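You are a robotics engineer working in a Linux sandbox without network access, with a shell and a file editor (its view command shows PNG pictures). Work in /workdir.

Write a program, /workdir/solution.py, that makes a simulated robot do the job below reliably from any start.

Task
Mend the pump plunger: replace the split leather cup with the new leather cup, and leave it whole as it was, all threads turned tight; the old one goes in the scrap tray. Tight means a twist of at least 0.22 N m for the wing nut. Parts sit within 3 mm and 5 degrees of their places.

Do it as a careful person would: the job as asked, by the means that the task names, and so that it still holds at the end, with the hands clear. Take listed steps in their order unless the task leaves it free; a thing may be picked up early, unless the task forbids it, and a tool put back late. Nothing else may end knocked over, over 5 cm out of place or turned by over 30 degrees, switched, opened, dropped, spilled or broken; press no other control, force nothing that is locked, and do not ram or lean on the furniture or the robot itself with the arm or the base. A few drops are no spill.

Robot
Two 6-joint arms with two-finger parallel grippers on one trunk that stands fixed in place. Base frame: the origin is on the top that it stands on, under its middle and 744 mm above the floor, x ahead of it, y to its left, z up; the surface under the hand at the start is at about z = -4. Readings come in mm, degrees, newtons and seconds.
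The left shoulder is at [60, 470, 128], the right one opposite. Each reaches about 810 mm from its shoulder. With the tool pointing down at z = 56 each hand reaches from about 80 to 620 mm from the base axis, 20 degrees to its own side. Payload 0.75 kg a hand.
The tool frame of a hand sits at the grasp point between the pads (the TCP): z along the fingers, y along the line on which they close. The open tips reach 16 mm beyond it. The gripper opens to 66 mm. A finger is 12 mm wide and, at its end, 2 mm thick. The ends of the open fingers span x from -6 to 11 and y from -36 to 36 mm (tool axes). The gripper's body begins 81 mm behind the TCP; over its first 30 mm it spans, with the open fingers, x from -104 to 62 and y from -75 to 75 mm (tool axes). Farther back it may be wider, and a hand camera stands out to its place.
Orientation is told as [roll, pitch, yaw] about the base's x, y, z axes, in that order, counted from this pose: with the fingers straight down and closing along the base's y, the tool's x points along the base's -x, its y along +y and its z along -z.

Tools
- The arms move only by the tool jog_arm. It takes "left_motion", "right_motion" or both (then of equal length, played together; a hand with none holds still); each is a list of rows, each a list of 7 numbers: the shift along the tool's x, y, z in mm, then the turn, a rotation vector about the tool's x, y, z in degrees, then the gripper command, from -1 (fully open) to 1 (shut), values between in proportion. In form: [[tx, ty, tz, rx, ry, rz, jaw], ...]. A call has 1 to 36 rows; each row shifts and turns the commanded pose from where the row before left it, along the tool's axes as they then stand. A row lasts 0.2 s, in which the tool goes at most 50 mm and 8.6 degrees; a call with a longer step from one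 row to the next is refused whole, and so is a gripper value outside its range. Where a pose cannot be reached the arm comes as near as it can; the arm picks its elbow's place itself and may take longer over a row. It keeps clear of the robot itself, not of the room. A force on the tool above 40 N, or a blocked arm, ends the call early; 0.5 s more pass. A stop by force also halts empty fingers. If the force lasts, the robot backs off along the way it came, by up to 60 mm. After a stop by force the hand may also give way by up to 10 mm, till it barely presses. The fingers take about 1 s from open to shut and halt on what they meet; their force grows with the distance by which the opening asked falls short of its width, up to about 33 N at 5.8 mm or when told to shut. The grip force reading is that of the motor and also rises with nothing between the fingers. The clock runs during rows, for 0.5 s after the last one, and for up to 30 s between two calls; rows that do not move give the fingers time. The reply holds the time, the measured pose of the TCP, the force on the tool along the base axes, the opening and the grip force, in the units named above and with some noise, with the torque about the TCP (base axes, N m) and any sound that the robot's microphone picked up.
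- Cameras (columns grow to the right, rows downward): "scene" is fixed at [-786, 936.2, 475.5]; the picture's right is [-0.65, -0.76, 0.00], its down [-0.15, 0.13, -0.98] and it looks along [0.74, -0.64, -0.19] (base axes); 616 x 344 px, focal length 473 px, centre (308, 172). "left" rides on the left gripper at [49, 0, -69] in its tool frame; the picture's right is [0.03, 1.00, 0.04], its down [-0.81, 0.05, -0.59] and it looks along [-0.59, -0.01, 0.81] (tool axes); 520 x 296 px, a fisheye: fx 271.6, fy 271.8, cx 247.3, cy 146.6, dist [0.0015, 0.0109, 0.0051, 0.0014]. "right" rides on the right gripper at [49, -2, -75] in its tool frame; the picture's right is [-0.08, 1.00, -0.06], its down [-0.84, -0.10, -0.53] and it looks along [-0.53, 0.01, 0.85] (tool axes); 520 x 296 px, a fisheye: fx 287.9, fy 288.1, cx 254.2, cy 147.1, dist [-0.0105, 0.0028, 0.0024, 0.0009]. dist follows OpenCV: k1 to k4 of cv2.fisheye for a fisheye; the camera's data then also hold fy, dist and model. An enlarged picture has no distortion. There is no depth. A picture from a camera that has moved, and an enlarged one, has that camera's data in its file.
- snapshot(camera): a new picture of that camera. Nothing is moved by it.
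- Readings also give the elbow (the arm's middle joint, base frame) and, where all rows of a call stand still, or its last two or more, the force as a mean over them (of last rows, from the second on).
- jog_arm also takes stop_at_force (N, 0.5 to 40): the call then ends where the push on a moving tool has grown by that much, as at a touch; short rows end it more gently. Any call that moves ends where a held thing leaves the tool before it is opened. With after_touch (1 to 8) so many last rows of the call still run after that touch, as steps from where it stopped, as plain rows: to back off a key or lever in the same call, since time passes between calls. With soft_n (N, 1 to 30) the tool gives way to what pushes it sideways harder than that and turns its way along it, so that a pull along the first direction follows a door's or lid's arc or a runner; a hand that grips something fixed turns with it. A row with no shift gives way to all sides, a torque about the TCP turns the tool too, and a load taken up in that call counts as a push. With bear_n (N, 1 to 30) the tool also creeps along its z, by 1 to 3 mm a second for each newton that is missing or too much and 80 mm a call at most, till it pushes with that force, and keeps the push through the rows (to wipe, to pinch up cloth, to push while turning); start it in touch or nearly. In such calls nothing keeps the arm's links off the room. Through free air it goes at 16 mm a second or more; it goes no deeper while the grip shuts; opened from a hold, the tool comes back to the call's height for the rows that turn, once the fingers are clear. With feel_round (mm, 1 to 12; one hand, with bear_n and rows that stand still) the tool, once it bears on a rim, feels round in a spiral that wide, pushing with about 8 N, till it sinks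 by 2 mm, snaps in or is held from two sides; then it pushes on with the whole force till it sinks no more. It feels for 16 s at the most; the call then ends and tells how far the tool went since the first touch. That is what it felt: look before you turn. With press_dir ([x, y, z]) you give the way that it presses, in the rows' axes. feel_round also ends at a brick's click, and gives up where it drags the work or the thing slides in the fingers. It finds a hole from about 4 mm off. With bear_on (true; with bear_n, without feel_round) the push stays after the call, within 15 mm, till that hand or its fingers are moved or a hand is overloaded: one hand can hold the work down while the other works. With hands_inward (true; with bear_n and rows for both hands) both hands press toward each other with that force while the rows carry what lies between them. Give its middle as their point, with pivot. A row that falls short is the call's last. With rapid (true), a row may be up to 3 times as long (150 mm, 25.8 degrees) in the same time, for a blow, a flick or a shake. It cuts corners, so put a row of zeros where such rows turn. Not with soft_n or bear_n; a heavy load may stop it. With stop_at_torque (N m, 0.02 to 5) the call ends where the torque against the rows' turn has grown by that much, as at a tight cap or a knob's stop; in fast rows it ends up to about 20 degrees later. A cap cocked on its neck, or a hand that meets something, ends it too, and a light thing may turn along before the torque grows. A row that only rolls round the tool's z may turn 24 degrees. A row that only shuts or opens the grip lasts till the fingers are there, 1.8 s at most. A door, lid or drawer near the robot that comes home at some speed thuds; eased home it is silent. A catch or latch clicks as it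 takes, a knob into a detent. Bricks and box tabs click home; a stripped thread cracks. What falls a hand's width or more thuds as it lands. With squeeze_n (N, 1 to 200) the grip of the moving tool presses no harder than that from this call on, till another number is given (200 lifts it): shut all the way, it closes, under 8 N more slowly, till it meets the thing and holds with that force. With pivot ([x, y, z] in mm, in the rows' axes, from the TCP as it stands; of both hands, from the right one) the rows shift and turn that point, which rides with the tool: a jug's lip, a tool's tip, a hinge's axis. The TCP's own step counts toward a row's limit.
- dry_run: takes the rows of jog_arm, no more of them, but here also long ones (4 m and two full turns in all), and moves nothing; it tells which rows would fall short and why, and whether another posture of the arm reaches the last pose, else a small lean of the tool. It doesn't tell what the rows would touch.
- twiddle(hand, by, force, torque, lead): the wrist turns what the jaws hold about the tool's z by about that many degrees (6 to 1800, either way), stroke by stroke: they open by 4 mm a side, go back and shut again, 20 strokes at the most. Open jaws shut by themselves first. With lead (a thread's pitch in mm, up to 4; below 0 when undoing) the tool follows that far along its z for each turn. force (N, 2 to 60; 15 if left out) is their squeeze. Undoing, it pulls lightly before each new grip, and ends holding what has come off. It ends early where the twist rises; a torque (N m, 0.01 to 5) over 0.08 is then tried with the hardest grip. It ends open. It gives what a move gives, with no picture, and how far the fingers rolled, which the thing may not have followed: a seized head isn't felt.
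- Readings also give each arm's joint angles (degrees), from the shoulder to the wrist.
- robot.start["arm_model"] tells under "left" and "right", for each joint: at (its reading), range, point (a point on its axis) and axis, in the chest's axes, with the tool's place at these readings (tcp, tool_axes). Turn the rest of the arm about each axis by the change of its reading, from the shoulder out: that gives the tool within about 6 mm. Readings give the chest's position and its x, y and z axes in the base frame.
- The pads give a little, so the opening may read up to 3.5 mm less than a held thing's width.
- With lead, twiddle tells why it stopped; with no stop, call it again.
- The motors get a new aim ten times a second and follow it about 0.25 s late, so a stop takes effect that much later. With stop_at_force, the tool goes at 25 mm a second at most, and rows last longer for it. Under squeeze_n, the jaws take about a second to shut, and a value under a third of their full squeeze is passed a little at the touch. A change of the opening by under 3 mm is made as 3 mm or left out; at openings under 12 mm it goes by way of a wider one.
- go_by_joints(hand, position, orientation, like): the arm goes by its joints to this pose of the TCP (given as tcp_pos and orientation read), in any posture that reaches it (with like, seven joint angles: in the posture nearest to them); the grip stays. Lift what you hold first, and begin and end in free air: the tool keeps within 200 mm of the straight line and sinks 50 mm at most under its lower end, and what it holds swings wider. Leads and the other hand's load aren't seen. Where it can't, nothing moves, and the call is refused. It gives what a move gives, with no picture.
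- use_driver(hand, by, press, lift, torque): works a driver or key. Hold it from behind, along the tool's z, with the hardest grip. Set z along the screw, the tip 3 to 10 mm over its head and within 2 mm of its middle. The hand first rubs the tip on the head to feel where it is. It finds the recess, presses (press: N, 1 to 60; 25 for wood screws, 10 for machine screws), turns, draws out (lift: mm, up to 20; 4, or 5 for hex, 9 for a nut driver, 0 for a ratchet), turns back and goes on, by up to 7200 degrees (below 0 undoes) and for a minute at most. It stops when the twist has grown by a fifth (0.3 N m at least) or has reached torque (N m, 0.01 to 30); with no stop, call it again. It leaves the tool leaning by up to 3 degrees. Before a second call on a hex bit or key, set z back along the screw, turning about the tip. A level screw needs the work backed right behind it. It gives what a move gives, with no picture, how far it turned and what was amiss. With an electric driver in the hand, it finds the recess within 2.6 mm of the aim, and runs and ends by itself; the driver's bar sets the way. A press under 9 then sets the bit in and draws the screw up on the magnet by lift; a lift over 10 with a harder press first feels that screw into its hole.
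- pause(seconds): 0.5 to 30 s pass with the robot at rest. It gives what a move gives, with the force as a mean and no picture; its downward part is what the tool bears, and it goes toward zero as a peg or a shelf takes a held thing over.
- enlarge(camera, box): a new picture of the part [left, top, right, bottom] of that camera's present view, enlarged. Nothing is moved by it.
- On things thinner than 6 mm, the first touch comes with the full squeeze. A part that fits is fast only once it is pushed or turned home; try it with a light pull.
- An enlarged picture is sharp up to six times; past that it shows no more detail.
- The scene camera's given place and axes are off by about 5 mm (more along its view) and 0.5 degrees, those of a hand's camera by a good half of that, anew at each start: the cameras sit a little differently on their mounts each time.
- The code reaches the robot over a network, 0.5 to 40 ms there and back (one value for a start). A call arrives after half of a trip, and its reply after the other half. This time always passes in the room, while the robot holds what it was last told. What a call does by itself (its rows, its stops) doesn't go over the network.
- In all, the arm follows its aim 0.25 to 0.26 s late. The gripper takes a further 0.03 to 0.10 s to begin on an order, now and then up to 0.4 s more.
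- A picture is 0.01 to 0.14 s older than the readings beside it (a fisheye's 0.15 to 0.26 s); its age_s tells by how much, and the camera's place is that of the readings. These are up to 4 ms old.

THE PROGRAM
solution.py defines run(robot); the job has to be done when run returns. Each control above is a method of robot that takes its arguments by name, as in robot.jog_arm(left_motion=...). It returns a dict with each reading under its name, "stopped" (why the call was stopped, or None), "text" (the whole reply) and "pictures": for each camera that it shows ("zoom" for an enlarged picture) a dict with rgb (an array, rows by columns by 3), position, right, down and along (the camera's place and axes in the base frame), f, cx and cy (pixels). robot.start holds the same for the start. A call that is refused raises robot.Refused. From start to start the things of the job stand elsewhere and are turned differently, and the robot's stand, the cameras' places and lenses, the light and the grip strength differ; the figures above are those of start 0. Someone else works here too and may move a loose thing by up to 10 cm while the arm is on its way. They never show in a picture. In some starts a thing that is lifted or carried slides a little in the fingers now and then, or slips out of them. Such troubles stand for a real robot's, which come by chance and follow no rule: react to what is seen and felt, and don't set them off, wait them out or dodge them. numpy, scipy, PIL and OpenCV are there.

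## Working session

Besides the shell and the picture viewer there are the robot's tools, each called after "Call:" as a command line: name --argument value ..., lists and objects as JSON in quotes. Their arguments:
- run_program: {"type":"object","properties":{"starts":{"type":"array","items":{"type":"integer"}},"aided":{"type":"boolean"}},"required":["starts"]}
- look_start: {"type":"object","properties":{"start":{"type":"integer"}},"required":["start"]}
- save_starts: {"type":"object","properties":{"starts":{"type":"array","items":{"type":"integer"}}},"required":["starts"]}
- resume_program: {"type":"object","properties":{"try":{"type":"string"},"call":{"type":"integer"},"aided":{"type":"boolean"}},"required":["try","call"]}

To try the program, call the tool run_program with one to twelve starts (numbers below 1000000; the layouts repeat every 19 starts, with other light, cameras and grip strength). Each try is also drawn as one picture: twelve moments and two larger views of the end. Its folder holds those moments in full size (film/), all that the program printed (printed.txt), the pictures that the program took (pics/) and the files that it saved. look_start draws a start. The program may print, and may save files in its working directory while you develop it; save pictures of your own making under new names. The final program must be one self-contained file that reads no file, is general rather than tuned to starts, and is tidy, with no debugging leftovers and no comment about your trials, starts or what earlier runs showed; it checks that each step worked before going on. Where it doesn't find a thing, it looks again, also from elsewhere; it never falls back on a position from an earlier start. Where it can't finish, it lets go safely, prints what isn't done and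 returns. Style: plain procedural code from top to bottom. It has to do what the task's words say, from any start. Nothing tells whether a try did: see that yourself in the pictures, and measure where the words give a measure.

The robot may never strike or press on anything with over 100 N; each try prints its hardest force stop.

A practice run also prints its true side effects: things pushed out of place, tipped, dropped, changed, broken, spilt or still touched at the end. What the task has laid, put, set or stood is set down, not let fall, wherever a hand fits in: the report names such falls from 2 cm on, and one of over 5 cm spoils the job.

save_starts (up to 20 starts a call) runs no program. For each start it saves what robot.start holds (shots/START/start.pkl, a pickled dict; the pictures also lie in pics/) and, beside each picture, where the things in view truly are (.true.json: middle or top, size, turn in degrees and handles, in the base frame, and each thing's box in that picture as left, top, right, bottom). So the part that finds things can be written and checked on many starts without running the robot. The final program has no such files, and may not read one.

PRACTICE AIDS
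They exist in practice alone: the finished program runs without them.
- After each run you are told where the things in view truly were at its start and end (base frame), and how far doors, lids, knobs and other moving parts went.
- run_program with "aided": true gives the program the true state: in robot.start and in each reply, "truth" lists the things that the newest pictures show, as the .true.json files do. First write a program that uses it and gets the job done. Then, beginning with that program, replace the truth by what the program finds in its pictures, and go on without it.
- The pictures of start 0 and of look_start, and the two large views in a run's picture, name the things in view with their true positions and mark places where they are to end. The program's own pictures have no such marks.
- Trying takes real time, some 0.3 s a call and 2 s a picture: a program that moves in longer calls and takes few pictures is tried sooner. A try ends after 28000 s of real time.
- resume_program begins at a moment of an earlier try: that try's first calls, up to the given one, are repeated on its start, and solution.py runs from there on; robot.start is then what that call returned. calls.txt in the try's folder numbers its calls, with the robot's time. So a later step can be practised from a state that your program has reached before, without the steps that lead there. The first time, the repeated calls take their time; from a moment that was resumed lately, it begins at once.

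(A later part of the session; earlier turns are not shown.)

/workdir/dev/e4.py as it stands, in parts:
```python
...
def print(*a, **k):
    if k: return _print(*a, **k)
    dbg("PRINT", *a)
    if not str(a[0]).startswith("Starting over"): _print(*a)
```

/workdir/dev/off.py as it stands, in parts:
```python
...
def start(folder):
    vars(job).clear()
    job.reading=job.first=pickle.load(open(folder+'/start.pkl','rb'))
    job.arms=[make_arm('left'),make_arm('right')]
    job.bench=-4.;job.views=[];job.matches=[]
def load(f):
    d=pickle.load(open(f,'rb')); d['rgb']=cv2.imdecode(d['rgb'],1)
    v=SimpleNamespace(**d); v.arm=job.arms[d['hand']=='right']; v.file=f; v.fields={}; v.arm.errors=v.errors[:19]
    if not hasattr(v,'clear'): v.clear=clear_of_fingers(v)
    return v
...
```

```bash
cd /workdir && cat src/7_hands.py src/8_nut.py
```

```text
# ---------------------------------------------------------------- moving about

CARRY_HEIGHT = 232.0  # of the TCP above the bench


def raised(pose, by):
    return frame(by * UP) @ pose


def aloft(arm, pose):
    """The pose at carrying height above this one, leaning outward as far as the arm's reach calls for."""
    pose = raised(pose, job.bench + CARRY_HEIGHT - pose[2, 3])
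    outward = frame(turn=carry(frame(turn=facing(arm, pose[:3, 3]) * UP), (0, -2, 0)))[:3, :3]
    for _ in range(30):
        if length(carry(pose, -WRIST * UP) - arm.points[1]) > REACH + 5:
            pose[:3, :3] = outward @ pose[:3, :3]
    return pose


def rise(arm):
    """Go up to the carrying height; beside the plunger in small steps."""
    now = true_pose(arm)
    if length(now[:2, 3] - job.foot[:2]) < 20 and now[2, 3] < on_rod(STUD_TOP)[2] + TIP:
        creep(arm, raised(now, on_rod(STUD_TOP)[2] + 35 - now[2, 3]), 6, 20)
    if now[2, 3] < job.bench + 50:
        move(arm, raised(now, 45), 12, 15)
    if true_pose(arm)[2, 3] < job.bench + CARRY_HEIGHT - 15:
        move(arm, aloft(arm, now), 12)


def travel(arm, goal, within=3.0):
    """Go to a pose by way of the carrying height."""
    miss = difference(goal, true_pose(arm))
    if length(miss[:2]) > 15 or length(miss[3:]) > 20:
        rise(arm)
        if goal[2, 3] < job.bench + CARRY_HEIGHT - 5:
            move(arm, aloft(arm, goal), 8)
    if true_pose(arm)[2, 3] > goal[2, 3] + 40:
        move(arm, raised(goal, 12), 12, 25)
    if not move(arm, goal, within, 20):
        raise Stuck(f"the {arm.name} hand does not get to where it has to")


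def park(arm):
    travel(arm, station(arm, *STATIONS[0]), 12)


def use(arm):
    """Make way for an arm."""
    park(job.arms[arm is job.arms[0]])
    return arm


def creep(arm, goal, step, push=5.0, play=0.0):
    """Go straight up or down to goal in small steps, holding its line to within play.

    Ends early where the force against the way exceeds the joints' friction by push. Tells how far short it ended.
    """
    miss, waited = difference(goal, true_pose(arm)), 0
    way = 1 if miss[2] > 0 else -1
    for _ in range(90):
        if way * miss[2] < 0.5 or waited > 10:
            break
        ahead = min(step, 0.45 * way * miss[2] + 0.5 + waited / 2)
        aside = 0.7 * miss[:2] * max(0, 1 - play / (length(miss[:2]) + 1e-6))
        shift(arm, np.r_[aside, way * ahead, 0.3 * miss[3:]])
        left, miss = miss[2], difference(goal, true_pose(arm))
        went, force = way * (left - miss[2]), -way * job.reading[arm.name + "_wrist_force"][2]
        dbg("   creep", miss, round(went, 1), job.reading[arm.name + "_wrist_force"])
        if force > np.median(arm.friction[way][-25:]) + push + 2 * (went > 0.7 * ahead):
            break
        waited = waited + 1 if went < 0.25 * ahead else 0
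        if went > 2:
            arm.friction[way].append(force)
    return way * miss[2]


def open_to(arm, opening):
    arm.jaw = max(-1.0, 1 - 2 * opening / OPENING)
    jog(arm, [np.zeros(6)] * 2)


def shut(arm, squeeze=FULL_SQUEEZE):
    arm.jaw = 1.0
    jog(arm, [np.zeros(6)] * (2 if squeeze == FULL_SQUEEZE else 14), squeeze_n=squeeze)


# ---------------------------------------------------------------- handling the parts

def width(part):
    return GRIP_WIDTH[part.shape] * job.scale


def on_rod(height):
    return job.foot + height * job.scale * UP


def part_outline(part, pose):
    rod = [("rod", (job.foot[2] - pose[2, 3]) / job.scale)] if length(pose[:2, 3] - job.foot[:2]) < 6 else []
    return outline_of([(part.shape, 0)], job.scale, rod)


def see(arm, part, pose, reach):
    """Look at a part that should be within reach of this pose; its pose, how well it fits, and the view."""
    view = look(arm, carry(pose, 8 * UP), 1.25 * max(width(part) / 2, SECTIONS[part.shape][0][0]) + reach[0])
    return (*fit([view], part_outline(part, pose), pose, [*reach, 0, 0, 12 * (part.shape == "nut")]), view)


def check_hold(arm):
    """Measure where the held part sits in the fingers."""
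    part, tool = arm.held, true_pose(arm)
    pose, score, view = see(arm, part, tool @ arm.hold, [8, 2.5, 9])
    tilted, better = fit([view], part_outline(part, pose), pose, [4, 1.5, 4, 5, 14])
    dbg("hold", part.name, carry(np.linalg.inv(tool), pose[:3, 3]), round(score, 2), "was", arm.hold[:3, 3], "tilt", turn_of(np.linalg.inv(pose) @ tilted), round(better, 2), "gap", gap(arm), round(width(part), 1))
    if better > score + 0.05:
        pose, score = tilted, better
    if score < SEEN or not -5 < gap(arm) - width(part) < 2.5:
        raise Stuck(f"the {part.name} does not sit in the fingers as it should")
    arm.hold, part.pose = np.linalg.inv(tool) @ pose, pose


def take(arm, part):
    """Count the part between the shut fingers as held."""
    tool = true_pose(arm)
    arm.held, part.place = part, "hand"
    arm.hold = np.linalg.inv(tool) @ frame(part.pose[:3, 3], (heading(tool[:3, 1]) - 90) * UP)
    arm.hold[1, 3] = 0
    check_hold(arm)


def let_go(arm, place):
    part, pose = arm.held, true_pose(arm) @ arm.hold
    part.pose, part.place, arm.held = frame(pose[:3, 3], (heading(pose[:3, 1]) - 90) * UP), place, None
    open_to(arm, width(part) + 12)


def holding_at(arm, at, yaw):
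    """The tool's pose that stands the held part upright at a place."""
    return frame(at, yaw * UP) @ np.linalg.inv(arm.hold)


def pick_up(arm, part, lean=0):
    room, (yaw,) = approaches(arm, part, part.pose[:3, 3], lean)
    dbg("pick_up", part.name, arm.name, part.pose[:3, 3], room, yaw, lean)
    open_to(arm, width(part) + 16)
    travel(arm, raised(grasp(part.shape, part.pose[:3, 3], yaw, lean), 32), 4)
    pose, score, _ = see(arm, part, part.pose, [12, 12, 4])
    dbg("seen", pose[:3, 3], round(score, 2))
    if score < SEEN:
        raise Stuck(f"the {part.name} is not where it was")
    part.pose = pose
    if part.shape == "nut":
        yaw += wrap(heading(pose[:3, 0]) - yaw, 180)
    if creep(arm, grasp(part.shape, pose[:3, 3], yaw, lean), 4) > 3:
        raise Stuck(f"the fingers do not get down to the {part.name}")
    shut(arm, CUP_SQUEEZE if part.shape == "cup" else FULL_SQUEEZE)
    take(arm, part)
    move(arm, raised(true_pose(arm), 30), 8, 8)
    check_hold(arm)


def set_down(arm, at, yaw, place):
    part = arm.held
    dbg("set_down", part.name, arm.name, at, yaw)
    travel(arm, holding_at(arm, at + 34 * UP, yaw), 4)
    check_hold(arm)
    short = creep(arm, holding_at(arm, at - 2 * UP, yaw), 4, 4, play=1.5)
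    if short > 7:
        raise Stuck(f"something is in the way where the {part.name} should be laid")
    let_go(arm, place)
    move(arm, raised(true_pose(arm), 30), 8, 8)
    pose, score, _ = see(arm, part, part.pose, [8, 8, 5])
    dbg("laid", round(short - 2, 1), pose[:3, 3], pose[:3, 3] - part.pose[:3, 3], round(score, 2))
    if score < SEEN:
        raise Stuck(f"the {part.name} does not lie where it was set down")
    part.pose = pose


def lay_aside(arm, then=()):
    """Set the held part down on a free place where each (arm, lean) of then can take it up again."""
    lean = -np.degrees(np.arcsin(arm.hold[0, 2]))
    at, room = free_place(arm.held, [(arm, lean), *then])
    dbg("free", at, room)
    set_down(arm, at, approaches(arm, arm.held, at, lean)[1][0], "bench")


def above_rod(arm):
    travel(use(arm), pointing_down(on_rod(STUD_TOP) + (TIP + 28) * UP, facing(arm, job.foot)))


def take_off(arm, part):
    yaw = facing(arm, job.foot)
    open_to(arm, width(part) + 12)
    above_rod(arm)
    short = creep(arm, grasp(part.shape, part.pose[:3, 3], yaw, 0), 5)
    dbg("take_off", part.name, round(short, 1))
    if short > 3:
        raise Stuck(f"the fingers do not get down to the {part.name}")
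    shut(arm)
    take(arm, part)
    if creep(arm, holding_at(arm, on_rod(STUD_TOP) + 12 * UP, yaw), 5, 15, play=0.4) > 3:
        raise Stuck(f"the {part.name} does not come off the rod")
    check_hold(arm)


def lower_onto_rod(arm, seat, yaw):
    """Thread the held part on the rod, down to a seat; where it catches, try a little to each side."""
    part = arm.held
    travel(arm, holding_at(arm, on_rod(STUD_TOP) + 20 * UP, yaw))
    check_hold(arm)
    for aside in [(0, 0), (0, 0), (1.3, 0), (-1.3, 0), (0, 1.3), (0, -1.3)]:
        short = creep(arm, holding_at(arm, on_rod(seat) + (*aside, -1.5), yaw), 2.5 if seat < 140 else 1.6)
        check_hold(arm)
        dbg("put_on", part.name, round(short - 1.5, 1), part.pose[:3, 3] - on_rod(seat))
        if part.pose[2, 3] < on_rod(seat)[2] + (1.8 if part.shape == "nut" else 3.5):
            return
        creep(arm, raised(true_pose(arm), 7), 3, 15)
    raise Stuck(f"the {part.name} does not go down the rod")


def put_on(arm, part):
    lower_onto_rod(arm, part.seat, facing(arm, job.foot))
    let_go(arm, "rod")
    creep(arm, raised(true_pose(arm), 20), 6, 15)
    part.pose, score, _ = see(arm, part, frame(on_rod(part.seat)), [3, 3, 6])
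    dbg("seated", part.pose[:3, 3] - on_rod(part.seat), round(score, 2))
    if score < SEEN or part.pose[2, 3] > on_rod(part.seat)[2] + 3.5:
        raise Stuck(f"the {part.name} does not sit on its seat")


# ---------------------------------------------------------------- the plunger and its wing nut

ROLL_LIMIT = 168.0
SNUG, TIGHT = 0.25, 1.1  # N m as read at the wrist, which includes all friction


def lowered(parts, by):
    return [(name, height - by) for name, height in parts]


def measure_plunger(arm):
    """Look at the plunger from all round, for its axis and its size."""
    top, views = on_rod(NUT_SEAT), []
    for yaw, lean in ((-115, 0), (115, 0), (0, 25), (0, 0)):
        travel(arm, leaning(top + 68 * UP, facing(arm, top) + yaw, lean), 6)
        views.append(look(arm, top - 20 * UP, 52))
    pose, reach = frame(top), 10
    for step in (0.012, 0.003):
        fits = [(*fit(views, outline_of(lowered(STACK[2:5], NUT_SEAT), scale, [("nut", 0)]), pose, [reach] * 3), scale)
                for scale in job.scale + step * np.arange(-3, 4)]
        (pose, score, job.scale), reach = best(fits), 2
    job.foot = pose[:3, 3] - NUT_SEAT * job.scale * UP
    dbg("measured", round(score, 2), job.scale, job.foot, job.bench)
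    if score < 0.3:
        raise Stuck("the plunger could not be measured")


def see_nut(arm, nut):
    """Measure the nut on its stud; tells whether it is there."""
    view = look(arm, on_rod(NUT_SEAT + 6), 40)
    seat = fit([view], outline_of(lowered(STACK[2:5], NUT_SEAT), job.scale, [("nut", 2)]), frame(on_rod(NUT_SEAT)), [3, 3, 1.5])[0]
    outline = outline_of([("nut", 0)], job.scale)
    pose, score = best(fit([view], outline, seat @ frame(5 * UP, yaw * UP), [2, 2, 9, 0, 0, 16]) for yaw in range(0, 180, 12))
    dbg("nut", seat[:3, 3] - on_rod(NUT_SEAT), pose[:3, 3] - seat[:3, 3], round(heading(pose[:3, 0]), 1), round(score, 2), "in tool", carry(np.linalg.inv(true_pose(arm)), pose[:3, 3]))
    if score > SEEN:
        nut.pose, nut.rise = pose, (pose[2, 3] - seat[2, 3]) / job.scale
    return score > SEEN


def roll(arm, angle, step=20, **options):
    count = int(np.ceil(abs(angle) / step))
    return jog(arm, [np.r_[0, 0, 0, 0, 0, angle / count]] * count, **options) if count else ""


def before_stroke(arm, nut, way, behind):
    """The tool's pose round the nut, so far behind its wings, from which the wrist has room to turn it that way."""
    yaw = facing(arm, job.foot) + 0.95 * way * (ROLL_LIMIT - 92) - 0.05 * wrist_roll(arm)
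    return grasp("nut", nut.pose[:3, 3], yaw + wrap(heading(nut.pose[:3, 0]) + way * behind - yaw, 180), 0)


def take_wings(arm, nut, way, by_tips):
    """Pinch the nut across its wing tips or, for more twist than that gives, put the fingers behind the wings."""
    behind = 0 if by_tips else 68
    open_to(arm, OPENING)
    roll(arm, roll_at(arm, before_stroke(arm, nut, way, behind)) - wrist_roll(arm))
    for _ in range(4):
        if not see_nut(arm, nut):
            raise Stuck("the wing nut is not on its stud")
        goal = before_stroke(arm, nut, way, behind)
        miss = difference(goal, true_pose(arm))
        if miss[2] < -8:
            move(arm, raised(goal, -miss[2]), 3)
            creep(arm, goal, 5)
        elif move(arm, goal, 1.8, tries=3) and length(miss[3:]) < 30:
            return shut(arm) if by_tips else open_to(arm, 26 * job.scale)
    raise Stuck("the fingers do not get to the wing nut")


def stroke(arm, nut, way, by_tips):
    """Turn the nut by up to half a turn, down its stud for way 1 and up for -1; tells whether it got snug."""
    start, play = wrist_roll(arm), 0 if by_tips else 25
    angle = way * min(180 + play, ROLL_LIMIT - way * start)
    stopped = roll(arm, angle, 20 if by_tips else 8, **dict(stop_at_torque=SNUG) if way > 0 else {})
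    turned = wrist_roll(arm) - start - way * play
    nut.pose, nut.rise = nut.pose @ frame(-PITCH * turned / 360 * UP, -turned * UP), nut.rise - PITCH * turned / 360
    dbg("turned", round(turned, 1), by_tips, stopped[32:60], gap(arm), job.reading[arm.name + "_torque"])
    return "torque" in stopped


def lifts_off(arm, nut):
    """Pull lightly at the pinched nut, and tell whether it comes along."""
    if abs(gap(arm) - width(nut)) > 3 or not see_nut(arm, nut):
        return False
    start = true_pose(arm)
    pulled = 6 - creep(arm, raised(start, 6), 2, 6)
    pose, score, _ = see(arm, nut, raised(nut.pose, pulled / 2), [2, 2, abs(pulled) / 2 + 3])
    dbg("pull", round(pulled, 1), pose[:3, 3] - nut.pose[:3, 3], round(score, 2))
    if pulled > 2.5 and pose[2, 3] - nut.pose[2, 3] > pulled / 2:
        nut.pose = pose
        take(arm, nut)
        return True
    if pulled > 1:
        creep(arm, start, 2, 3)
    return False


def unscrew(arm, nut):
    above_rod(arm)
    see_nut(arm, nut)
    for _ in range(30):
        by_tips = nut.rise > 1.2
        take_wings(arm, nut, -1, by_tips)
        stroke(arm, nut, -1, by_tips)
        if nut.rise > 7.8 and lifts_off(arm, nut):
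            creep(arm, raised(true_pose(arm), 15), 5, 15)
            return check_hold(arm)
    raise Stuck("the wing nut does not come off")


def start_thread(arm, nut):
    """Set the held nut on the stud and turn it till a light pull shows that the thread has caught."""
    for _ in range(3):
        yaw = facing(arm, job.foot) + 155
        lower_onto_rod(arm, NUT_SEAT + 8, yaw)
        for turn in range(0, 320, 40):
            miss = difference(holding_at(arm, on_rod(NUT_SEAT), yaw - turn - 40), true_pose(arm))
            shift(arm, np.r_[0.7 * miss[:2], -0.2, 40 * read_pose(arm)[:3, 2]])
            dbg("   creep start", miss, job.reading[arm.name + "_wrist_force"], job.reading[arm.name + "_torque"])
        arm.held, nut.place = None, "rod"
        if not lifts_off(arm, nut):
            return
    raise Stuck("the wing nut's thread does not catch")


def tighten(arm):
    """Turn the snug nut on in small steps; tells whether it got tight within the wrist's range."""
    twists = []
    while wrist_roll(arm) < ROLL_LIMIT and len(twists) < 45:
        roll(arm, 2.5, 1)
        twists.append(job.reading[arm.name + "_torque"][2])
        if twists[-1] > TIGHT or twists[-1] < max(twists) - 0.5:
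            break
    dbg("tighten", twists)
    return max(twists, default=0) > 0.75 * TIGHT


def screw_on(arm, nut):
    start_thread(arm, nut)
    snug = False
    for _ in range(30):
        by_tips = nut.rise > 1.9 and not snug
        take_wings(arm, nut, 1, by_tips)
        snug = snug or stroke(arm, nut, 1, by_tips)
        if snug and nut.rise > 2.8:
            raise Stuck("the wing nut binds before it is down")
        if snug and not by_tips:
            if tighten(arm):
                return open_to(arm, OPENING)
            snug = False
    raise Stuck("the wing nut does not get tight")
```

```bash
cd /workdir && cat src/9_run.py dev/hook.py dev/e4.py dev/tl.sh dev/off.py dev/ed.py dev/show.py
```

```text
# ---------------------------------------------------------------- looking over the bench

def sweep(arm, stations):
    """Take a wide view from each of the stations, and keep it for the calibration."""
    views = []
    for place in stations:
        move(arm, station(arm, *place), 10, 45)
        views.append(look(arm, carry(true_pose(arm), (-50, 0, 300)), 250))
        add_view(views[-1])
    park(arm)
    return views


def map_bench(views):
    bare, cells = bare_bench(views), plane(*AREA, CELL, job.bench)
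    for at, radius in [(job.foot, 125), (job.tray[:3, 3], 115), *[(on_bench(part.pose[:3, 3]), 55) for part in job.parts]]:
        bare |= length(cells - at) < radius
    bare = ndimage.binary_closing(bare, iterations=8)
    job.bare = CELL * (ndimage.distance_transform_edt(bare) - ndimage.distance_transform_edt(~bare))


def survey(new):
    """Calibrate the arms and find the plunger, the tray, the new cup and the free parts of the bench."""
    for arm in job.arms:
        open_to(arm, 46)
        for place in STATIONS:
            move(arm, station(arm, *place), 10, 45)
            arm.tips = find_fingertips(arm)
            if arm.tips is not None:
                break
        else:
            raise Stuck(f"the {arm.name} camera does not show its fingers")
        open_to(arm, OPENING)
        park(arm)
    for aside in ((0, 0, 0, 0, 0), (25, 15, 0, 28, 0), (15, 35, 10, -28, 0)):
        views = [view for arm in job.arms for view in sweep(arm, STATIONS + aside)]
        calibrate()
        job.tray = find_tray(views)
        if find_plunger(views) and job.tray is not None and search(new, views, AREA):
            break
    else:
        raise Stuck("the plunger, the scrap tray and the new cup are not all to be seen")
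    job.parts.append(new)
    map_bench(views)
    for arm in job.arms:
        places = plane((120, 150), (330, 340), 10, job.bench + 110).reshape(-1, 3)
        x, y, z = places[clearance(places * [1, arm.side, 1], None).argmax()]
        travel(arm, station(arm, x, y, z + 40, 50, 0), 10)
        sweep(arm, [(x, y, z + 40, 50, 0), (x, y, z, -40, 12), (x, y, z - 25, -110, 0), (x, y, z - 5, -170, 0), (x, y, z - 30, -60, -10)])
    calibrate()
    job.foot[2] = job.tray[2, 3] = new.pose[2, 3] = job.bench


def look_for(part, spots):
    """Search the bench round these spots, from all the stations that show them."""
    views = [[] for _ in spots]
    for arm in sorted(job.arms, key=lambda arm: length(arm.points[0] - spots[0])):
        for place in STATIONS:
            ahead = carry(np.linalg.inv(station(arm, *place) @ arm.mount), spots)
            for index in np.flatnonzero((abs(ahead[:, :2]) < ahead[:, 2:] * [1.1, 0.6]).all(1) & (length(ahead) < 540)):
                move(arm, station(arm, *place), 10, 45)
                views[index].append(look(arm, spots[index], 150))
        park(arm)
        if any(search(part, shown, spot[:2] + [(-140,), (140,)]) for spot, shown in zip(spots, views) if shown):
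            return True
    return False


def is_on_rod(arm, part):
    above_rod(arm)
    if part.shape == "nut":
        return see_nut(arm, part)
    pose, score, _ = see(arm, part, frame(on_rod(part.seat)), [3, 3, 8])
    dbg("on rod?", pose[:3, 3] - on_rod(part.seat), round(score, 2))
    if score > SEEN:
        part.pose = pose
    return score > SEEN


def find_again(part):
    """After a step has gone wrong, get the hands clear and find out where the part is now."""
    for arm in job.arms:
        if arm.held and gap(arm) > width(part) - 6 and not is_supported(arm):
            return rise(arm)
        if arm.held:
            let_go(arm, "unknown")
        elif arm.jaw > -1:
            open_to(arm, width(part) + 12)
        rise(arm)
    dbg("find_again", part.name, part.pose[:3, 3])
    if length(part.pose[:2, 3] - job.foot[:2]) < 40 and is_on_rod(job.worker, part):
        part.place = "rod"
        return
    park(use(job.worker))
    if not (look_for(part, [on_bench(part.pose[:3, 3])]) or look_for(part, plane(AREA[0] + 90, AREA[1], 195, job.bench).reshape(-1, 3))):
        raise Stuck(f"the {part.name} is nowhere to be seen")


def is_supported(arm):
    """Whether the held part stands on the bench or its seat, so that it may be let go."""
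    at = carry(true_pose(arm), arm.hold[:3, 3])
    return at[2] < (on_rod(arm.held.seat)[2] if length(at[:2] - job.foot[:2]) < 6 else job.bench) + 9


# ---------------------------------------------------------------- the job

def fetch(arm, part):
    """Get a part from the bench into this arm's hand, by way of a better place where that is needed."""
    if approaches(arm, part, part.pose[:3, 3], 0)[0] < 10:
        other, lean = best_hand(part, [(arm, 0)])
        if other is not arm or lean:
            pick_up(use(other), part, lean)
            lay_aside(other, [(arm, 0)])
    pick_up(use(arm), part)


def best_hand(part, then):
    """The arm and lean that have the most room to pick up a part and lay it where the next hand can take it."""
    ways = [((arm, lean), min(room, free_place(part, [(arm, lean), *then])[1], 20) - lean / 5)
            for arm in job.arms for lean in LEANS for room in approaches(arm, part, part.pose[:3, 3], lean)[0] if room > -100]
    if not ways:
        raise Stuck(f"the {part.name} lies out of reach")
    return best(ways)[0]


def scrap(part):
    floor = job.tray[:3, 3] + 4 * UP
    ways = [(arm, lean) for arm in job.arms for lean in LEANS if approaches(arm, part, floor + 30 * UP, lean)[0] > 0]
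    dbg("scrap ways", [(w[0].name, w[1]) for w in ways])
    if not ways:
        raise Stuck("the scrap tray is out of reach")
    arm, lean = max(ways, key=lambda way: min(free_place(part, [(job.worker, 0), way])[1], 20) - way[1] / 5 + 20 * (way[0] is job.worker and not way[1]))
    if part.place != "hand" and approaches(arm, part, part.pose[:3, 3], lean)[0] < 10:
        fetch(job.worker, part)
    if part.place == "hand" and (arm is not job.worker or lean):
        lay_aside(job.worker, [(arm, lean)])
    if part.place != "hand":
        pick_up(use(arm), part, lean)
    set_down(arm, floor, approaches(arm, part, floor + 30 * UP, lean)[1][0], "tray")


def bring(part, place):
    """Bring a part to the bench, the tray or the rod, starting over from wherever it is after a mishap."""
    worker = job.worker
    for _ in range(8):
        try:
            for arm in job.arms:
                if arm.held:
                    lay_aside(arm, [(worker, 0)])
            if part.place == "rod":
                (unscrew if part.shape == "nut" else take_off)(worker, part)
            if place == "tray":
                scrap(part)
            elif place == "rod":
                if not worker.held:
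                    fetch(worker, part)
                stage("fit" + part.name.split()[0]) if part.shape == "nut" else None
                (screw_on if part.shape == "nut" else put_on)(worker, part)
            elif worker.held:
                lay_aside(worker)
            return
        except Stuck as mishap:
            print("Starting over:", mishap)
            dbg("MISHAP", part.name, place, mishap)
            stage("mishap%d" % Spy.n)
            find_again(part)
    raise Stuck(f"the {part.name} does not get to the {place}")


def shade(view, cup):
    """How light the top of a cup is in a view."""
    spots = [carry(frame(turn=yaw * UP), (20, 0, 15.5)) for yaw in range(0, 360, 6)]
    pixels = project(view, carry(cup.pose, job.scale * np.array([spots])))
    return np.median(sample(view.rgb, pixels)[sample(view.clear, pixels) > 0][:, 0])


def is_split(cup, sound_shade):
    """The split cup is blackened with wear; a sound one is as light as the new one."""
    above_rod(job.worker)
    found = shade(look(job.worker, cup.pose[:3, 3] + 15 * UP, 40), cup)
    dbg("shade", cup.name, found, sound_shade)
    return found < 0.48 * sound_shade


def mend(to_do):
    new = SimpleNamespace(name="new cup", shape="cup", seat=0)
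    survey(new)
    sound_shade = np.median([shade(view, new) for view in views_of(new.pose[:3, 3] + 15 * UP, job.views)])
    job.worker = min(job.arms, key=lambda arm: length(job.foot - arm.points[0]))
    measure_plunger(job.worker)
    names = ["lower cup", "spacer", "upper cup", "follower", "collar", "wing nut"]
    stack = [SimpleNamespace(name=name, shape=shape, seat=seat, rise=0.0, place="rod", pose=frame(on_rod(seat)))
             for name, (shape, seat) in zip(names, STACK)]
    job.parts += stack
    stage("survey")
    laid_aside = []
    for part in stack[::-1]:
        if part.shape == "cup" and (part is stack[0] or is_split(part, sound_shade)):
            break
        bring(part, "bench")
        laid_aside.insert(0, part)
    bring(part, "tray")
    to_do.pop(0)
    new.seat = part.seat
    for part in [new, *laid_aside[:-1]]:
        bring(part, "rod")
    to_do.pop(0)
    bring(laid_aside[-1], "rod")
    to_do.pop(0)


def clear_away(arm):
    """Set down what the hand holds, and get it out of the way."""
    if arm.held and not is_supported(arm):
        lay_aside(arm)
    arm.held = None
    open_to(arm, OPENING)
    park(arm)


def run(robot):
    vars(job).update(robot=robot, reading=robot.start, bench=-4.0, foot=np.zeros(3), views=[], matches=[], parts=[])
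    job.arms = [make_arm("left"), make_arm("right")]
    to_do = ["put the split cup in the scrap tray", "build up the plunger with the new cup", "turn the wing nut tight"]
    try:
        mend(to_do)
    except (Stuck, robot.Refused) as trouble:
        print(f"Giving up: {trouble}. Not done: {'; '.join(to_do)}.")
    for arm in job.arms:
        try:
            clear_away(arm)
        except (Stuck, robot.Refused) as trouble:
            print(f"The {arm.name} hand is not clear: {trouble}.")

# ======== dev hooks
import pickle, time, traceback, copy
np.set_printoptions(precision=2, suppress=True, linewidth=220)
def dbg(*a):
    with open("dbg.txt", "a") as f: print("[%d %.0f]" % (Spy.n, job.reading.get("time", 0) if hasattr(job,"reading") else 0), *a, file=f)
class Spy:
    n = 0; truth = None; nview = 0
    def __init__(s, robot):
        s.r = robot; s.start = robot.start; s.Refused = robot.Refused; Spy.truth = robot.start.get("truth")
    def __getattr__(s, name):
        def f(**kw):
            r = getattr(s.r, name)(**kw); Spy.n += 1
            if r.get("truth"): Spy.truth = r["truth"]
            if name not in ("enlarge", "snapshot", "dry_run"):
                h = "left" if "left_motion" in kw or kw.get("hand") == "left" else "right"
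                odd = [l for l in r["text"].split("\n") if not l.startswith(("left_", "right_", "chest", "time", "left joints allow", "right joints allow", "stops so far"))]
                with open("moves.txt", "a") as o:
                    m = np.array(kw.get(h + "_motion", np.zeros((1, 7))))
                    print(Spy.n, r["time"], h[0], len(m), m.sum(0)[:6].round(1), round(m[-1, 6],2), "->", r[h + "_tcp_pos"], r[h + "_orientation"], "F", r[h + "_wrist_force"], "Tz", r[h + "_torque"][2], "gap", r[h + "_finger_gap"], r[h + "_grip_force"], *odd, file=o)
                if odd: dbg("ODD", odd)
            return r
        return f
_look = look
def look(arm, at, radius):
    v = _look(arm, at, radius)
    v.n = Spy.n
    d = {k: x for k, x in vars(v).items() if k not in ("arm", "clear")}
    d.update(hand=arm.name, errors=arm.errors.copy(), truth=Spy.truth, tool=true_pose(arm), at=np.array(at), bench=getattr(job,"bench",None), scale=getattr(job,"scale",None))
    d["rgb"] = cv2.imencode(".png", v.rgb)[1]
    pickle.dump(d, open("v%04d.pkl" % Spy.n, "wb"))
    return v
def truth(name):
    return [t for t in Spy.truth or [] if t["name"] == name]
def szoom(p, w=40):
    sc = job.first["pictures"]["scene"]
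    d = np.array(p) - sc["position"]; z = d @ sc["along"]
    u, v = sc["cx"] + sc["f"] * (d @ sc["right"]) / z, sc["cy"] + sc["f"] * (d @ sc["down"]) / z
    return job.robot.enlarge(camera="scene", box=[u - w, v - w * .55, u + w, v + w * .55])
def begin(robot):
    job.robot = Spy(robot); job.reading = job.first = robot.start
    pickle.dump(dict(robot.start), open("start.pkl", "wb"))
    job.arms = [make_arm("left"), make_arm("right")]
def save_state(name):
    d = {k: v for k, v in vars(job).items() if k not in ("robot",)}
    for v in job.views: v.fields = {}
    pickle.dump((d, Spy.n, Spy.truth), open("state_%s.pkl" % name, "wb")); dbg("STATE", name, Spy.n)
def load_state(robot, f):
    d, n, t = pickle.load(open(f, "rb")); vars(job).update(d); job.robot = Spy(robot); Spy.n = n; Spy.truth = t
    pickle.dump(dict(job.first), open("start.pkl", "wb"))
def all_truth():
    import glob
    T = {}
    for f in sorted(glob.glob("v*.pkl")):
        for t in pickle.load(open(f, "rb"))["truth"] or []:
            n = t["name"]
            if n == "leather cup" and t["centre"][2] < 30: n = "new"
            T.setdefault(n, t)
    return T
def observer(other, nut):
    h = heading(nut - other.points[0]); d = np.array([np.cos(np.radians(h)), np.sin(np.radians(h)), 0])
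    move(other, leaning(nut - 250 * d + 0 * UP, h, 30), 5)
def stage(name): save_state(name)
_run = run
def run(robot):
    job.first = robot.start
    pickle.dump(dict(robot.start), open("start.pkl", "wb"))
    try: _run(Spy(robot))
    except Exception: print(traceback.format_exc()[-400:])
    dbg("END")
_print = print
def print(*a, **k):
    if k: return _print(*a, **k)
    dbg("PRINT", *a)
    if not str(a[0]).startswith("Starting over"): _print(*a)
#!/bin/bash
# tl.sh folder n  -> last n non-creep debug lines
grep -v "creep" /workdir/runs/$1/dbg.txt | sed 's/np.float64//g; s/  */ /g' | tail -${2:-5} | cut -c1-${3:-190}
# offline helpers: load saved views
import pickle,glob,sys,os,time
import numpy as np, cv2
from types import SimpleNamespace
np.set_printoptions(precision=2,suppress=True,linewidth=220)
import sol
from sol import *
def start(folder):
    vars(job).clear()
    job.reading=job.first=pickle.load(open(folder+'/start.pkl','rb'))
    job.arms=[make_arm('left'),make_arm('right')]
    job.bench=-4.;job.views=[];job.matches=[]
def load(f):
    d=pickle.load(open(f,'rb')); d['rgb']=cv2.imdecode(d['rgb'],1)
    v=SimpleNamespace(**d); v.arm=job.arms[d['hand']=='right']; v.file=f; v.fields={}; v.arm.errors=v.errors[:19]
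    if not hasattr(v,'clear'): v.clear=clear_of_fingers(v)
    return v
def views(folder): return [load(f) for f in sorted(glob.glob(folder+'/v*.pkl'))]
def things(V):
    T={}
    for v in V:
        for t in v.truth or []:
            n=t['name']
            if n=='leather cup' and t['centre'][2]<30: n='new'
            T.setdefault(n,t)
    return T
def mont(ims,n,out='pics/m7.png',size=None):
    if size: ims=[cv2.resize(i,size,interpolation=cv2.INTER_AREA) for i in ims]
    h=max(i.shape[0] for i in ims);w=max(i.shape[1] for i in ims)
    W=np.zeros((h*((len(ims)+n-1)//n),w*n,3),'u1')
    for k,i in enumerate(ims): W[h*(k//n):h*(k//n)+i.shape[0],w*(k%n):w*(k%n)+i.shape[1]]=i if i.ndim==3 else i[...,None]
    cv2.imwrite(out,W[...,::-1])
def label(im,s):
    im=np.ascontiguousarray(im); cv2.putText(im,str(s),(4,16),0,.5,(0,0,0),3); cv2.putText(im,str(s),(4,16),0,.5,(0,255,255),1); return im

def draw(v,items,k=1):
    im=cv2.resize(v.rgb,None,fx=k,fy=k,interpolation=cv2.INTER_CUBIC)
    for (o,p),c in zip(items,[(0,255,0),(255,0,0),(0,128,255),(255,255,0)]):
        s=o(v,p)
        for q in project(v,carry(p,s[:,0])): cv2.circle(im,tuple(np.round(((q+.5)*k-.5)*16).astype(int)),10,c,-1,cv2.LINE_AA,4)
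    return im
def hi(f):
    start(f); E,job.bench,fs,T=pickle.load(open(f+'/calhi.pkl','rb')); job.views=[load(x) for x in fs]
    for a,e in zip(job.arms,E): a.errors=e
    for v in job.views: v.pose=place_view(v,v.arm.errors)
    return T
def sub(f,a,b):
    f='/workdir/'+f; s=open(f).read(); assert a in s,(f,a); open(f,'w').write(s.replace(a,b))
def between(f,a,b,new):
    f='/workdir/'+f; s=open(f).read(); i=s.index(a); j=s.index(b,i) if b else len(s); open(f,'w').write(s[:i]+new+s[j:])
# show.py folder ncols size hand|all [from to [step]]
from off import *
f=sys.argv[1]; start(f); a=[int(x) for x in sys.argv[5:]]+[0,9999,1][len(sys.argv)-5:]
V=[load(x) for x in sorted(glob.glob(f+'/v*.pkl')) if a[0]<=int(x[-8:-4])<=a[1]]
V=[v for v in V if sys.argv[4] in('all',v.hand)][::a[2]]
n=int(sys.argv[3]); mont([label(cv2.resize(v.rgb,(n,n),interpolation=cv2.INTER_AREA),v.n) for v in V],int(sys.argv[2]))
```

```bash
cd /workdir && grep -n "MISHAP\|ODD\|tighten\|shade" runs/021_start*/dbg.txt | sed 's/np.float64//g; s/  */ /g; s/runs\/021_start//; s/\/dbg.txt//' | cut -c1-220
```

```text
38:169:[383 495] shade upper cup 217.5 254.0
38:713:[1058 1113] ODD ['stopped in row 7 (right hand): the held thing left the tool; the commanded pose is now the measured one']
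38:715:[1058 1115] MISHAP wing nut rod stopped in row 7 (right hand): the held thing left the tool; the commanded pose is now the measured one
40:148:[326 427] shade upper cup 63.0 232.0
40:483:[782 908] ODD ['stopped in row 9 (left hand): the torque grew by the amount asked; the commanded pose is now the measured one']
40:485:[795 925] tighten [0.11, 0.33, 0.44, 0.53, 0.62, 0.72, 0.74, 0.85, 0.85, 0.92, 0.95, 1.08, 1.13]
44:151:[324 396] ODD ['stopped in row 1 (right hand): the held thing left the tool; the commanded pose is now the measured one']
44:153:[324 397] MISHAP follower bench stopped in row 1 (right hand): the held thing left the tool; the commanded pose is now the measured one
44:208:[393 460] shade upper cup 38.0 190.5
44:293:[510 592] MISHAP new cup rod the new cup is not where it was
44:543:[883 995] ODD ['stopped in row 24 (right hand): the torque grew by the amount asked; the commanded pose is now the measured one']
44:545:[903 1023] tighten [0.1, 0.2, 0.2, 0.23, 0.21, 0.31, 0.41, 0.42, 0.22, 0.25, 0.27, 0.33, 0.26, 0.36, 0.6, 0.67, 0.55, 0.58, 0.66, 1.15]
45:148:[322 404] shade upper cup 55.0 226.0
45:230:[435 528] MISHAP new cup rod the new cup is not where it was
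45:479:[800 932] ODD ['stopped in row 12 (left hand): the torque grew by the amount asked; the commanded pose is now the measured one']
45:481:[815 952] tighten [0.12, 0.21, 0.32, 0.33, 0.42, 0.49, 0.53, 0.67, 0.7, 0.78, 0.84, 0.88, 0.93, 1.02, 1.38]
46:141:[326 427] MISHAP follower bench something is in the way where the follower should be laid
46:153:[338 441] MISHAP follower bench something is in the way where the follower should be laid
46:165:[349 454] MISHAP follower bench something is in the way where the follower should be laid
46:176:[359 466] MISHAP follower bench something is in the way where the follower should be laid
46:188:[370 479] MISHAP follower bench something is in the way where the follower should be laid
46:200:[381 492] MISHAP follower bench something is in the way where the follower should be laid
46:212:[393 505] MISHAP follower bench something is in the way where the follower should be laid
46:224:[405 519] MISHAP follower bench something is in the way where the follower should be laid
47:150:[323 418] shade upper cup 47.0 183.5
48:134:[293 372] ODD ['stopped in row 10 (left hand): the held thing left the tool; the commanded pose is now the measured one']
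48:136:[293 375] MISHAP follower bench stopped in row 10 (left hand): the held thing left the tool; the commanded pose is now the measured one
48:140:[314 407] shade upper cup 180.5 203.0
48:736:[1074 1134] ODD ['stopped in row 5 (left hand): the torque grew by the amount asked; the commanded pose is now the measured one']
48:739:[1113 1180] tighten [0.02, 0.01, 0.05, 0.02, 0.04, 0.04, 0.06, 0.06, 0.01, 0.03, 0.04, 0.05, 0.03, 0.27, 0.1, 0.13, 0.14, 0.11, 0.13, 0.16, 0.18, 0.15, 0.11, 0.19, 0.21, 0.24, 0.22, 0.28, 0.35, 0.46, 0.51, 0.62, 0
49:157:[326 401] shade upper cup 226.5 247.0
49:776:[1114 1160] ODD ['stopped in row 17 (left hand): the torque grew by the amount asked; the commanded pose is now the measured one']
49:778:[1121 1172] tighten [0.05, 0.41, 0.67, 0.74, 0.59, 0.63, 0.19]
49:780:[1128 1178] ODD ['stopped in row 7 (left hand): the torque grew by the amount asked; the commanded pose is now the measured one']
49:782:[1133 1186] tighten [0.04, 0.05, 0.5, 0.99, 1.27]
```

```bash
cd /workdir && grep -v creep runs/021_start46/dbg.txt | sed 's/np.float64//g; s/  */ /g' | grep -n "follower" | head -20 | cut -c1-200
```

```text
49:[299 403] take_off follower -1.5
50:[301 404] hold follower [ 0.75 -0.26 23.21] 0.64 was [ 1.23 0. 22. ] tilt [-0.33 -0.45 0. ] 0.64 gap 30.6 30.8
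51:[315 414] hold follower [ 0.76 0.11 23.07] 0.61 was [ 0.75 -0.26 23.21] tilt [-0.56 -0.72 -0. ] 0.63 gap 30.6 30.8
53:[315 414] set_down follower left [172. 234. -4.47] 285
54:[321 423] hold follower [ 0.82 -0.05 22.94] 0.62 was [ 0.76 0.11 23.07] tilt [-0.26 -0.88 -0. ] 0.63 gap 30.6 30.8
55:[326 427] PRINT Starting over: something is in the way where the follower should be laid
56:[326 427] MISHAP follower bench something is in the way where the follower should be laid
59:[328 431] set_down follower left [172. 234. -4.47] 285
60:[332 436] hold follower [ 0.95 -0.05 23.01] 0.63 was [ 0.82 -0.05 22.94] tilt [-0.27 -0.64 -0. ] 0.64 gap 30.6 30.8
61:[338 441] PRINT Starting over: something is in the way where the follower should be laid
62:[338 441] MISHAP follower bench something is in the way where the follower should be laid
65:[340 445] set_down follower left [172. 234. -4.47] 285
66:[343 449] hold follower [ 0.89 0.04 22.59] 0.61 was [ 0.95 -0.05 23.01] tilt [-0.32 -0.6 -0. ] 0.62 gap 30.2 30.8
67:[349 454] PRINT Starting over: something is in the way where the follower should be laid
68:[349 454] MISHAP follower bench something is in the way where the follower should be laid
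71:[351 458] set_down follower left [172. 234. -4.47] 285
72:[354 462] hold follower [ 1.09 0.07 22.25] 0.62 was [ 0.89 0.04 22.59] tilt [-0.22 -0.6 -0. ] 0.63 gap 30.2 30.8
73:[359 466] PRINT Starting over: something is in the way where the follower should be laid
74:[359 466] MISHAP follower bench something is in the way where the follower should be laid
77:[361 470] set_down follower left [172. 234. -4.47] 285
```

```bash
cd /workdir && python3 dev/show.py runs/021_start46 4 300 all 270 325 && ls runs/021_start46 | grep -v "^v0" | head -30; sed -n 100,141p runs/021_start46/dbg.txt | sed 's/np.float64//g; s/  */ /g' | cut -c1-150
```

```text
calls.txt
dbg.txt
film
film.png
moves.txt
pics
printed.txt
solution.py
start.pkl
state_mishap326.pkl
state_mishap338.pkl
state_mishap349.pkl
state_mishap359.pkl
state_mishap370.pkl
state_mishap381.pkl
state_mishap393.pkl
state_mishap405.pkl
state_survey.pkl
[276 378] creep [ 1.33 -0.92 -1.61 0.1 -0.08 0.07] -0.0 [-0.3, -0.2, 11.4]
[279 382] laid -0.4 [142.18 150.63 -4.6 ] [-0.46 -0.26 0.27] 0.79
[286 393] creep [ 1.26 -1.87 -47.67 -0.21 -0.16 0.15] 5.8 [-7.7, 14.3, -4.7]
[287 394] creep [ 0.11 0.95 -45.67 0.35 0.08 0.09] 2.0 [1.3, -1.8, 5.5]
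[288 395] creep [ -0.08 1.12 -41.87 0.26 0.04 0.12] 3.8 [1.3, -2.6, 5.4]
[289 395] creep [ 0.01 0.28 -34.81 -0. 0.15 0.18] 7.1 [4.5, -7.2, 4.3]
[290 396] creep [ 0.5 -0.31 -27.19 -0.28 0.04 0.13] 7.6 [5.9, -8.3, 4.2]
[291 397] creep [ 0.08 0.39 -24.2 -0.1 0.12 0.17] 3.0 [4.7, -7.6, 5.0]
[292 398] creep [ 0.49 0.25 -19.18 -0.19 0.08 0.21] 5.0 [3.3, -8.4, 4.1]
[293 398] creep [ 0.12 0.63 -15.1 -0. 0.15 0.16] 4.1 [3.3, -7.4, 4.3]
[294 399] creep [ 0.41 0.17 -8.49 -0.19 0.07 0.31] 6.6 [4.1, -8.4, 5.1]
[295 400] creep [ 0.76 0.03 -2.69 0.08 -0.03 0.37] 5.8 [3.9, -9.2, 3.4]
[296 400] creep [ 0.58 0.43 -2.39 0.17 0.01 0.38] 0.3 [2.2, -5.2, 3.9]
[297 401] creep [-0.41 0.53 -1.6 0.26 0.04 0.19] 0.8 [-0.4, -2.0, 1.7]
[298 402] creep [-0.42 0.03 -1.16 0.17 0. 0.09] 0.4 [2.4, -5.9, 4.0]
[299 403] creep [-0.15 -1.11 1.53 -0.01 -0.08 0.1 ] 2.7 [3.4, -7.8, 4.0]
[299 403] take_off follower -1.5
[301 404] hold follower [ 0.75 -0.26 23.21] 0.64 was [ 1.23 0. 22. ] tilt [-0.33 -0.45 0. ] 0.64 gap 30.6 30.8
[302 405] creep [-0.38 0.75 41.29 0.04 -0.09 0.06] 4.9 [-0.6, -0.8, -0.5]
[303 406] creep [-0.48 0.66 38.39 0.03 -0.09 0.14] 2.9 [-3.9, 7.8, -6.8]
[304 406] creep [-0.12 0.17 35.7 -0.24 -0.21 0.1 ] 2.7 [-2.9, 5.5, -7.6]
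[305 407] creep [-0.22 0.41 30.8 -0.14 -0.16 -0.24] 4.9 [-2.1, 4.0, -7.4]
[306 408] creep [-0.15 0.25 26.41 -0.22 -0.19 -0.38] 4.4 [-2.1, 2.3, -7.2]
[307 408] creep [-0.3 0.37 22.3 -0.22 -0.2 -0.42] 4.1 [-2.1, 2.9, -7.9]
[308 409] creep [-0.53 0.72 15.89 -0.14 -0.16 -0.08] 6.4 [-2.0, 4.4, -6.0]
[309 410] creep [-0.43 0.55 11.69 -0.14 -0.16 -0.11] 4.2 [-2.1, 3.6, -7.1]
[310 411] creep [-0.84 0.4 5.57 -0.14 -0.17 -0.17] 6.1 [-1.7, 3.7, -7.8]
[311 411] creep [-1.04 0.02 3.75 -0.22 0.02 -0.18] 1.8 [6.5, -12.5, 1.2]
[312 412] creep [-1.15 0.13 3.75 -0.13 0.06 -0.17] 0.0 [2.4, -3.2, -5.4]
[313 413] creep [-0.44 0.13 2.54 -0.21 0.02 -0.19] 1.2 [0.4, -0.1, -8.2]
[314 414] creep [-0.45 0.36 -0.46 -0.16 0.15 -0.21] 3.0 [-0.7, 2.5, -7.7]
[315 414] hold follower [ 0.76 0.11 23.07] 0.61 was [ 0.75 -0.26 23.21] tilt [-0.56 -0.72 -0. ] 0.63 gap 30.6 30.8
[315 414] free [172. 234. -4.47] 29.544225462673523
[315 414] set_down follower left [172. 234. -4.47] 285
[321 423] hold follower [ 0.82 -0.05 22.94] 0.62 was [ 0.76 0.11 23.07] tilt [-0.26 -0.88 -0. ] 0.63 gap 30.6 30.8
[322 424] creep [ 0.1 1.12 -31.83 0.04 -0.29 -0.27] 3.8 [-0.7, -0.5, 4.3]
[323 425] creep [ -0.2 0.97 -27.56 0.1 -0.11 -0.13] 4.3 [1.2, -0.4, 4.4]
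[324 425] creep [ 0.19 0.51 -22.98 0.22 -0.11 -0.18] 4.6 [1.0, -1.7, 4.1]
[325 426] creep [ 0.62 0.64 -18.89 0.21 -0.04 -0.14] 4.1 [0.9, -0.4, 4.4]
[326 427] creep [ 0.08 1.17 -16.81 0.41 -0. -0.12] 2.1 [0.1, 1.2, 15.2]
[326 427] PRINT Starting over: something is in the way where the follower should be laid
[326 427] MISHAP follower bench something is in the way where the follower should be laid
```

View /workdir/pics/m7.png

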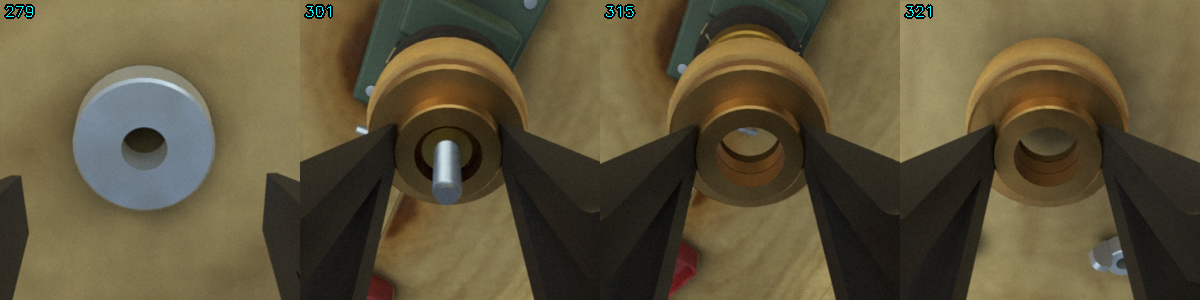

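```bash
cd /workdir && cat runs/021_start46/printed.txt | head -20; ls runs | sed -n 30,200p | tr '\n' ' '; echo; for d in runs/01[3-9]* runs/02*; do echo $d $(grep -c "take_off follower" $d/dbg.txt) $(grep -c "take_off upper" $d/dbg.txt) $(grep -c "take_off spacer" $d/dbg.txt) $(grep -c "take_off lower" $d/dbg.txt) $(grep -c "in the way" $d/dbg.txt); done 2>/dev/null | grep -v " 0 0 0 0 0"
```

```text
Giving up: the follower does not get to the bench. Not done: put the split cup in the scrap tray; build up the plunger with the new cup; turn the wing nut tight.
The left hand is not clear: something is in the way where the follower should be laid.
011_start29 011_start34 012_start20 013_start38 013_start39 013_start40 013_start50 014_start38 014_start39 014_start40 014_start50 015_start38 015_start39 015_start40 015_start41 015_start42 015_start43 015_start44 015_start45 016_start42 017_start42 018_start42 019_start42 020_start43 021_start38 021_start40 021_start44 021_start45 021_start46 021_start47 021_start48 021_start49 
runs/014_start38 1 1 1 1 0
runs/014_start40 1 1 0 0 0
runs/015_start38 1 1 1 0 0
runs/015_start39 1 1 1 1 0
runs/015_start40 1 1 0 0 0
runs/015_start41 1 1 1 1 0
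runs/015_start42 1 1 1 1 0
runs/015_start43 1 1 1 1 0
runs/015_start45 1 1 1 1 0
runs/021_start38 1 1 1 1 0
runs/021_start40 1 1 0 0 0
runs/021_start44 2 1 0 0 0
runs/021_start45 1 1 0 0 0
runs/021_start46 1 0 0 0 17
runs/021_start47 1 1 0 0 0
runs/021_start48 1 1 1 1 0
runs/021_start49 1 1 1 1 0
```

```bash
cd /workdir && cat > /tmp/t.py <<'E'
import sys; sys.path.insert(0,'/workdir/dev')
from off import *
f='runs/021_start46'; start(f)
for n in (279,301,315,321,332,400):
    fs=[x for x in sorted(glob.glob(f+'/v*.pkl')) if int(x[-8:-4])>=n][:1]
    v=load(fs[0])
    for t in v.truth:
        if t['name'] in('leather cup','follower','follower plate','brass follower') or 'foll' in t['name']: print(v.n,{k:x for k,x in t.items() if k not in('box','boxes')})
E
python3 /tmp/t.py
```

```text
279 {'name': 'leather cup', 'centre': [286.0, 231.0, 2.0], 'size': [52.0, 52.0, 15.0], 'yaw': -9.0, 'tilt': 0, 'foot_top_z': [-5.0, 10.0]}
279 {'name': 'leather cup', 'centre': [276.0, 25.0, 105.0], 'size': [52.0, 52.0, 15.0], 'yaw': -88.0, 'tilt': 0, 'foot_top_z': [98.0, 112.0]}
279 {'name': 'brass follower', 'centre': [276.0, 25.0, 120.0], 'size': [47.0, 47.0, 15.0], 'yaw': -88.0, 'tilt': 0, 'foot_top_z': [112.0, 127.0]}
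301 {'name': 'leather cup', 'centre': [286.0, 231.0, 2.0], 'size': [52.0, 52.0, 15.0], 'yaw': -9.0, 'tilt': 0, 'foot_top_z': [-5.0, 10.0]}
301 {'name': 'leather cup', 'centre': [276.0, 25.0, 105.0], 'size': [52.0, 52.0, 15.0], 'yaw': -88.0, 'tilt': 0, 'foot_top_z': [97.0, 112.0]}
301 {'name': 'brass follower', 'centre': [276.0, 25.0, 120.0], 'size': [47.0, 47.0, 15.0], 'yaw': -88.0, 'tilt': 0, 'foot_top_z': [112.0, 127.0]}
315 {'name': 'leather cup', 'centre': [286.0, 231.0, 2.0], 'size': [52.0, 52.0, 15.0], 'yaw': -9.0, 'tilt': 0, 'foot_top_z': [-5.0, 10.0]}
315 {'name': 'leather cup', 'centre': [276.0, 25.0, 152.0], 'size': [52.0, 52.0, 15.0], 'yaw': -88.0, 'tilt': 0, 'foot_top_z': [144.0, 159.0]}
315 {'name': 'brass follower', 'centre': [276.0, 25.0, 166.0], 'size': [47.0, 47.0, 15.0], 'yaw': -88.0, 'tilt': 0, 'foot_top_z': [159.0, 174.0]}
321 {'name': 'leather cup', 'centre': [286.0, 231.0, 2.0], 'size': [52.0, 52.0, 15.0], 'yaw': -9.0, 'tilt': 0, 'foot_top_z': [-5.0, 10.0]}
321 {'name': 'leather cup', 'centre': [172.0, 235.0, 21.0], 'size': [52.0, 52.0, 15.0], 'yaw': -98.0, 'tilt': 0, 'foot_top_z': [13.0, 29.0]}
321 {'name': 'brass follower', 'centre': [172.0, 235.0, 36.0], 'size': [47.0, 47.0, 15.0], 'yaw': -98.0, 'tilt': 0, 'foot_top_z': [28.0, 43.0]}
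332 {'name': 'leather cup', 'centre': [286.0, 231.0, 2.0], 'size': [52.0, 52.0, 15.0], 'yaw': -9.0, 'tilt': 0, 'foot_top_z': [-5.0, 10.0]}
332 {'name': 'leather cup', 'centre': [172.0, 235.0, 21.0], 'size': [52.0, 52.0, 15.0], 'yaw': -99.0, 'tilt': 0, 'foot_top_z': [13.0, 29.0]}
332 {'name': 'brass follower', 'centre': [172.0, 235.0, 36.0], 'size': [47.0, 47.0, 15.0], 'yaw': -99.0, 'tilt': 0, 'foot_top_z': [28.0, 43.0]}
411 {'name': 'leather cup', 'centre': [286.0, 231.0, 2.0], 'size': [52.0, 52.0, 15.0], 'yaw': -9.0, 'tilt': 0, 'foot_top_z': [-5.0, 10.0]}
411 {'name': 'leather cup', 'centre': [172.0, 235.0, 23.0], 'size': [52.0, 52.0, 15.0], 'yaw': -102.0, 'tilt': 0, 'foot_top_z': [15.0, 30.0]}
411 {'name': 'brass follower', 'centre': [173.0, 235.0, 37.0], 'size': [47.0, 47.0, 15.0], 'yaw': -102.0, 'tilt': 0, 'foot_top_z': [30.0, 45.0]}
```

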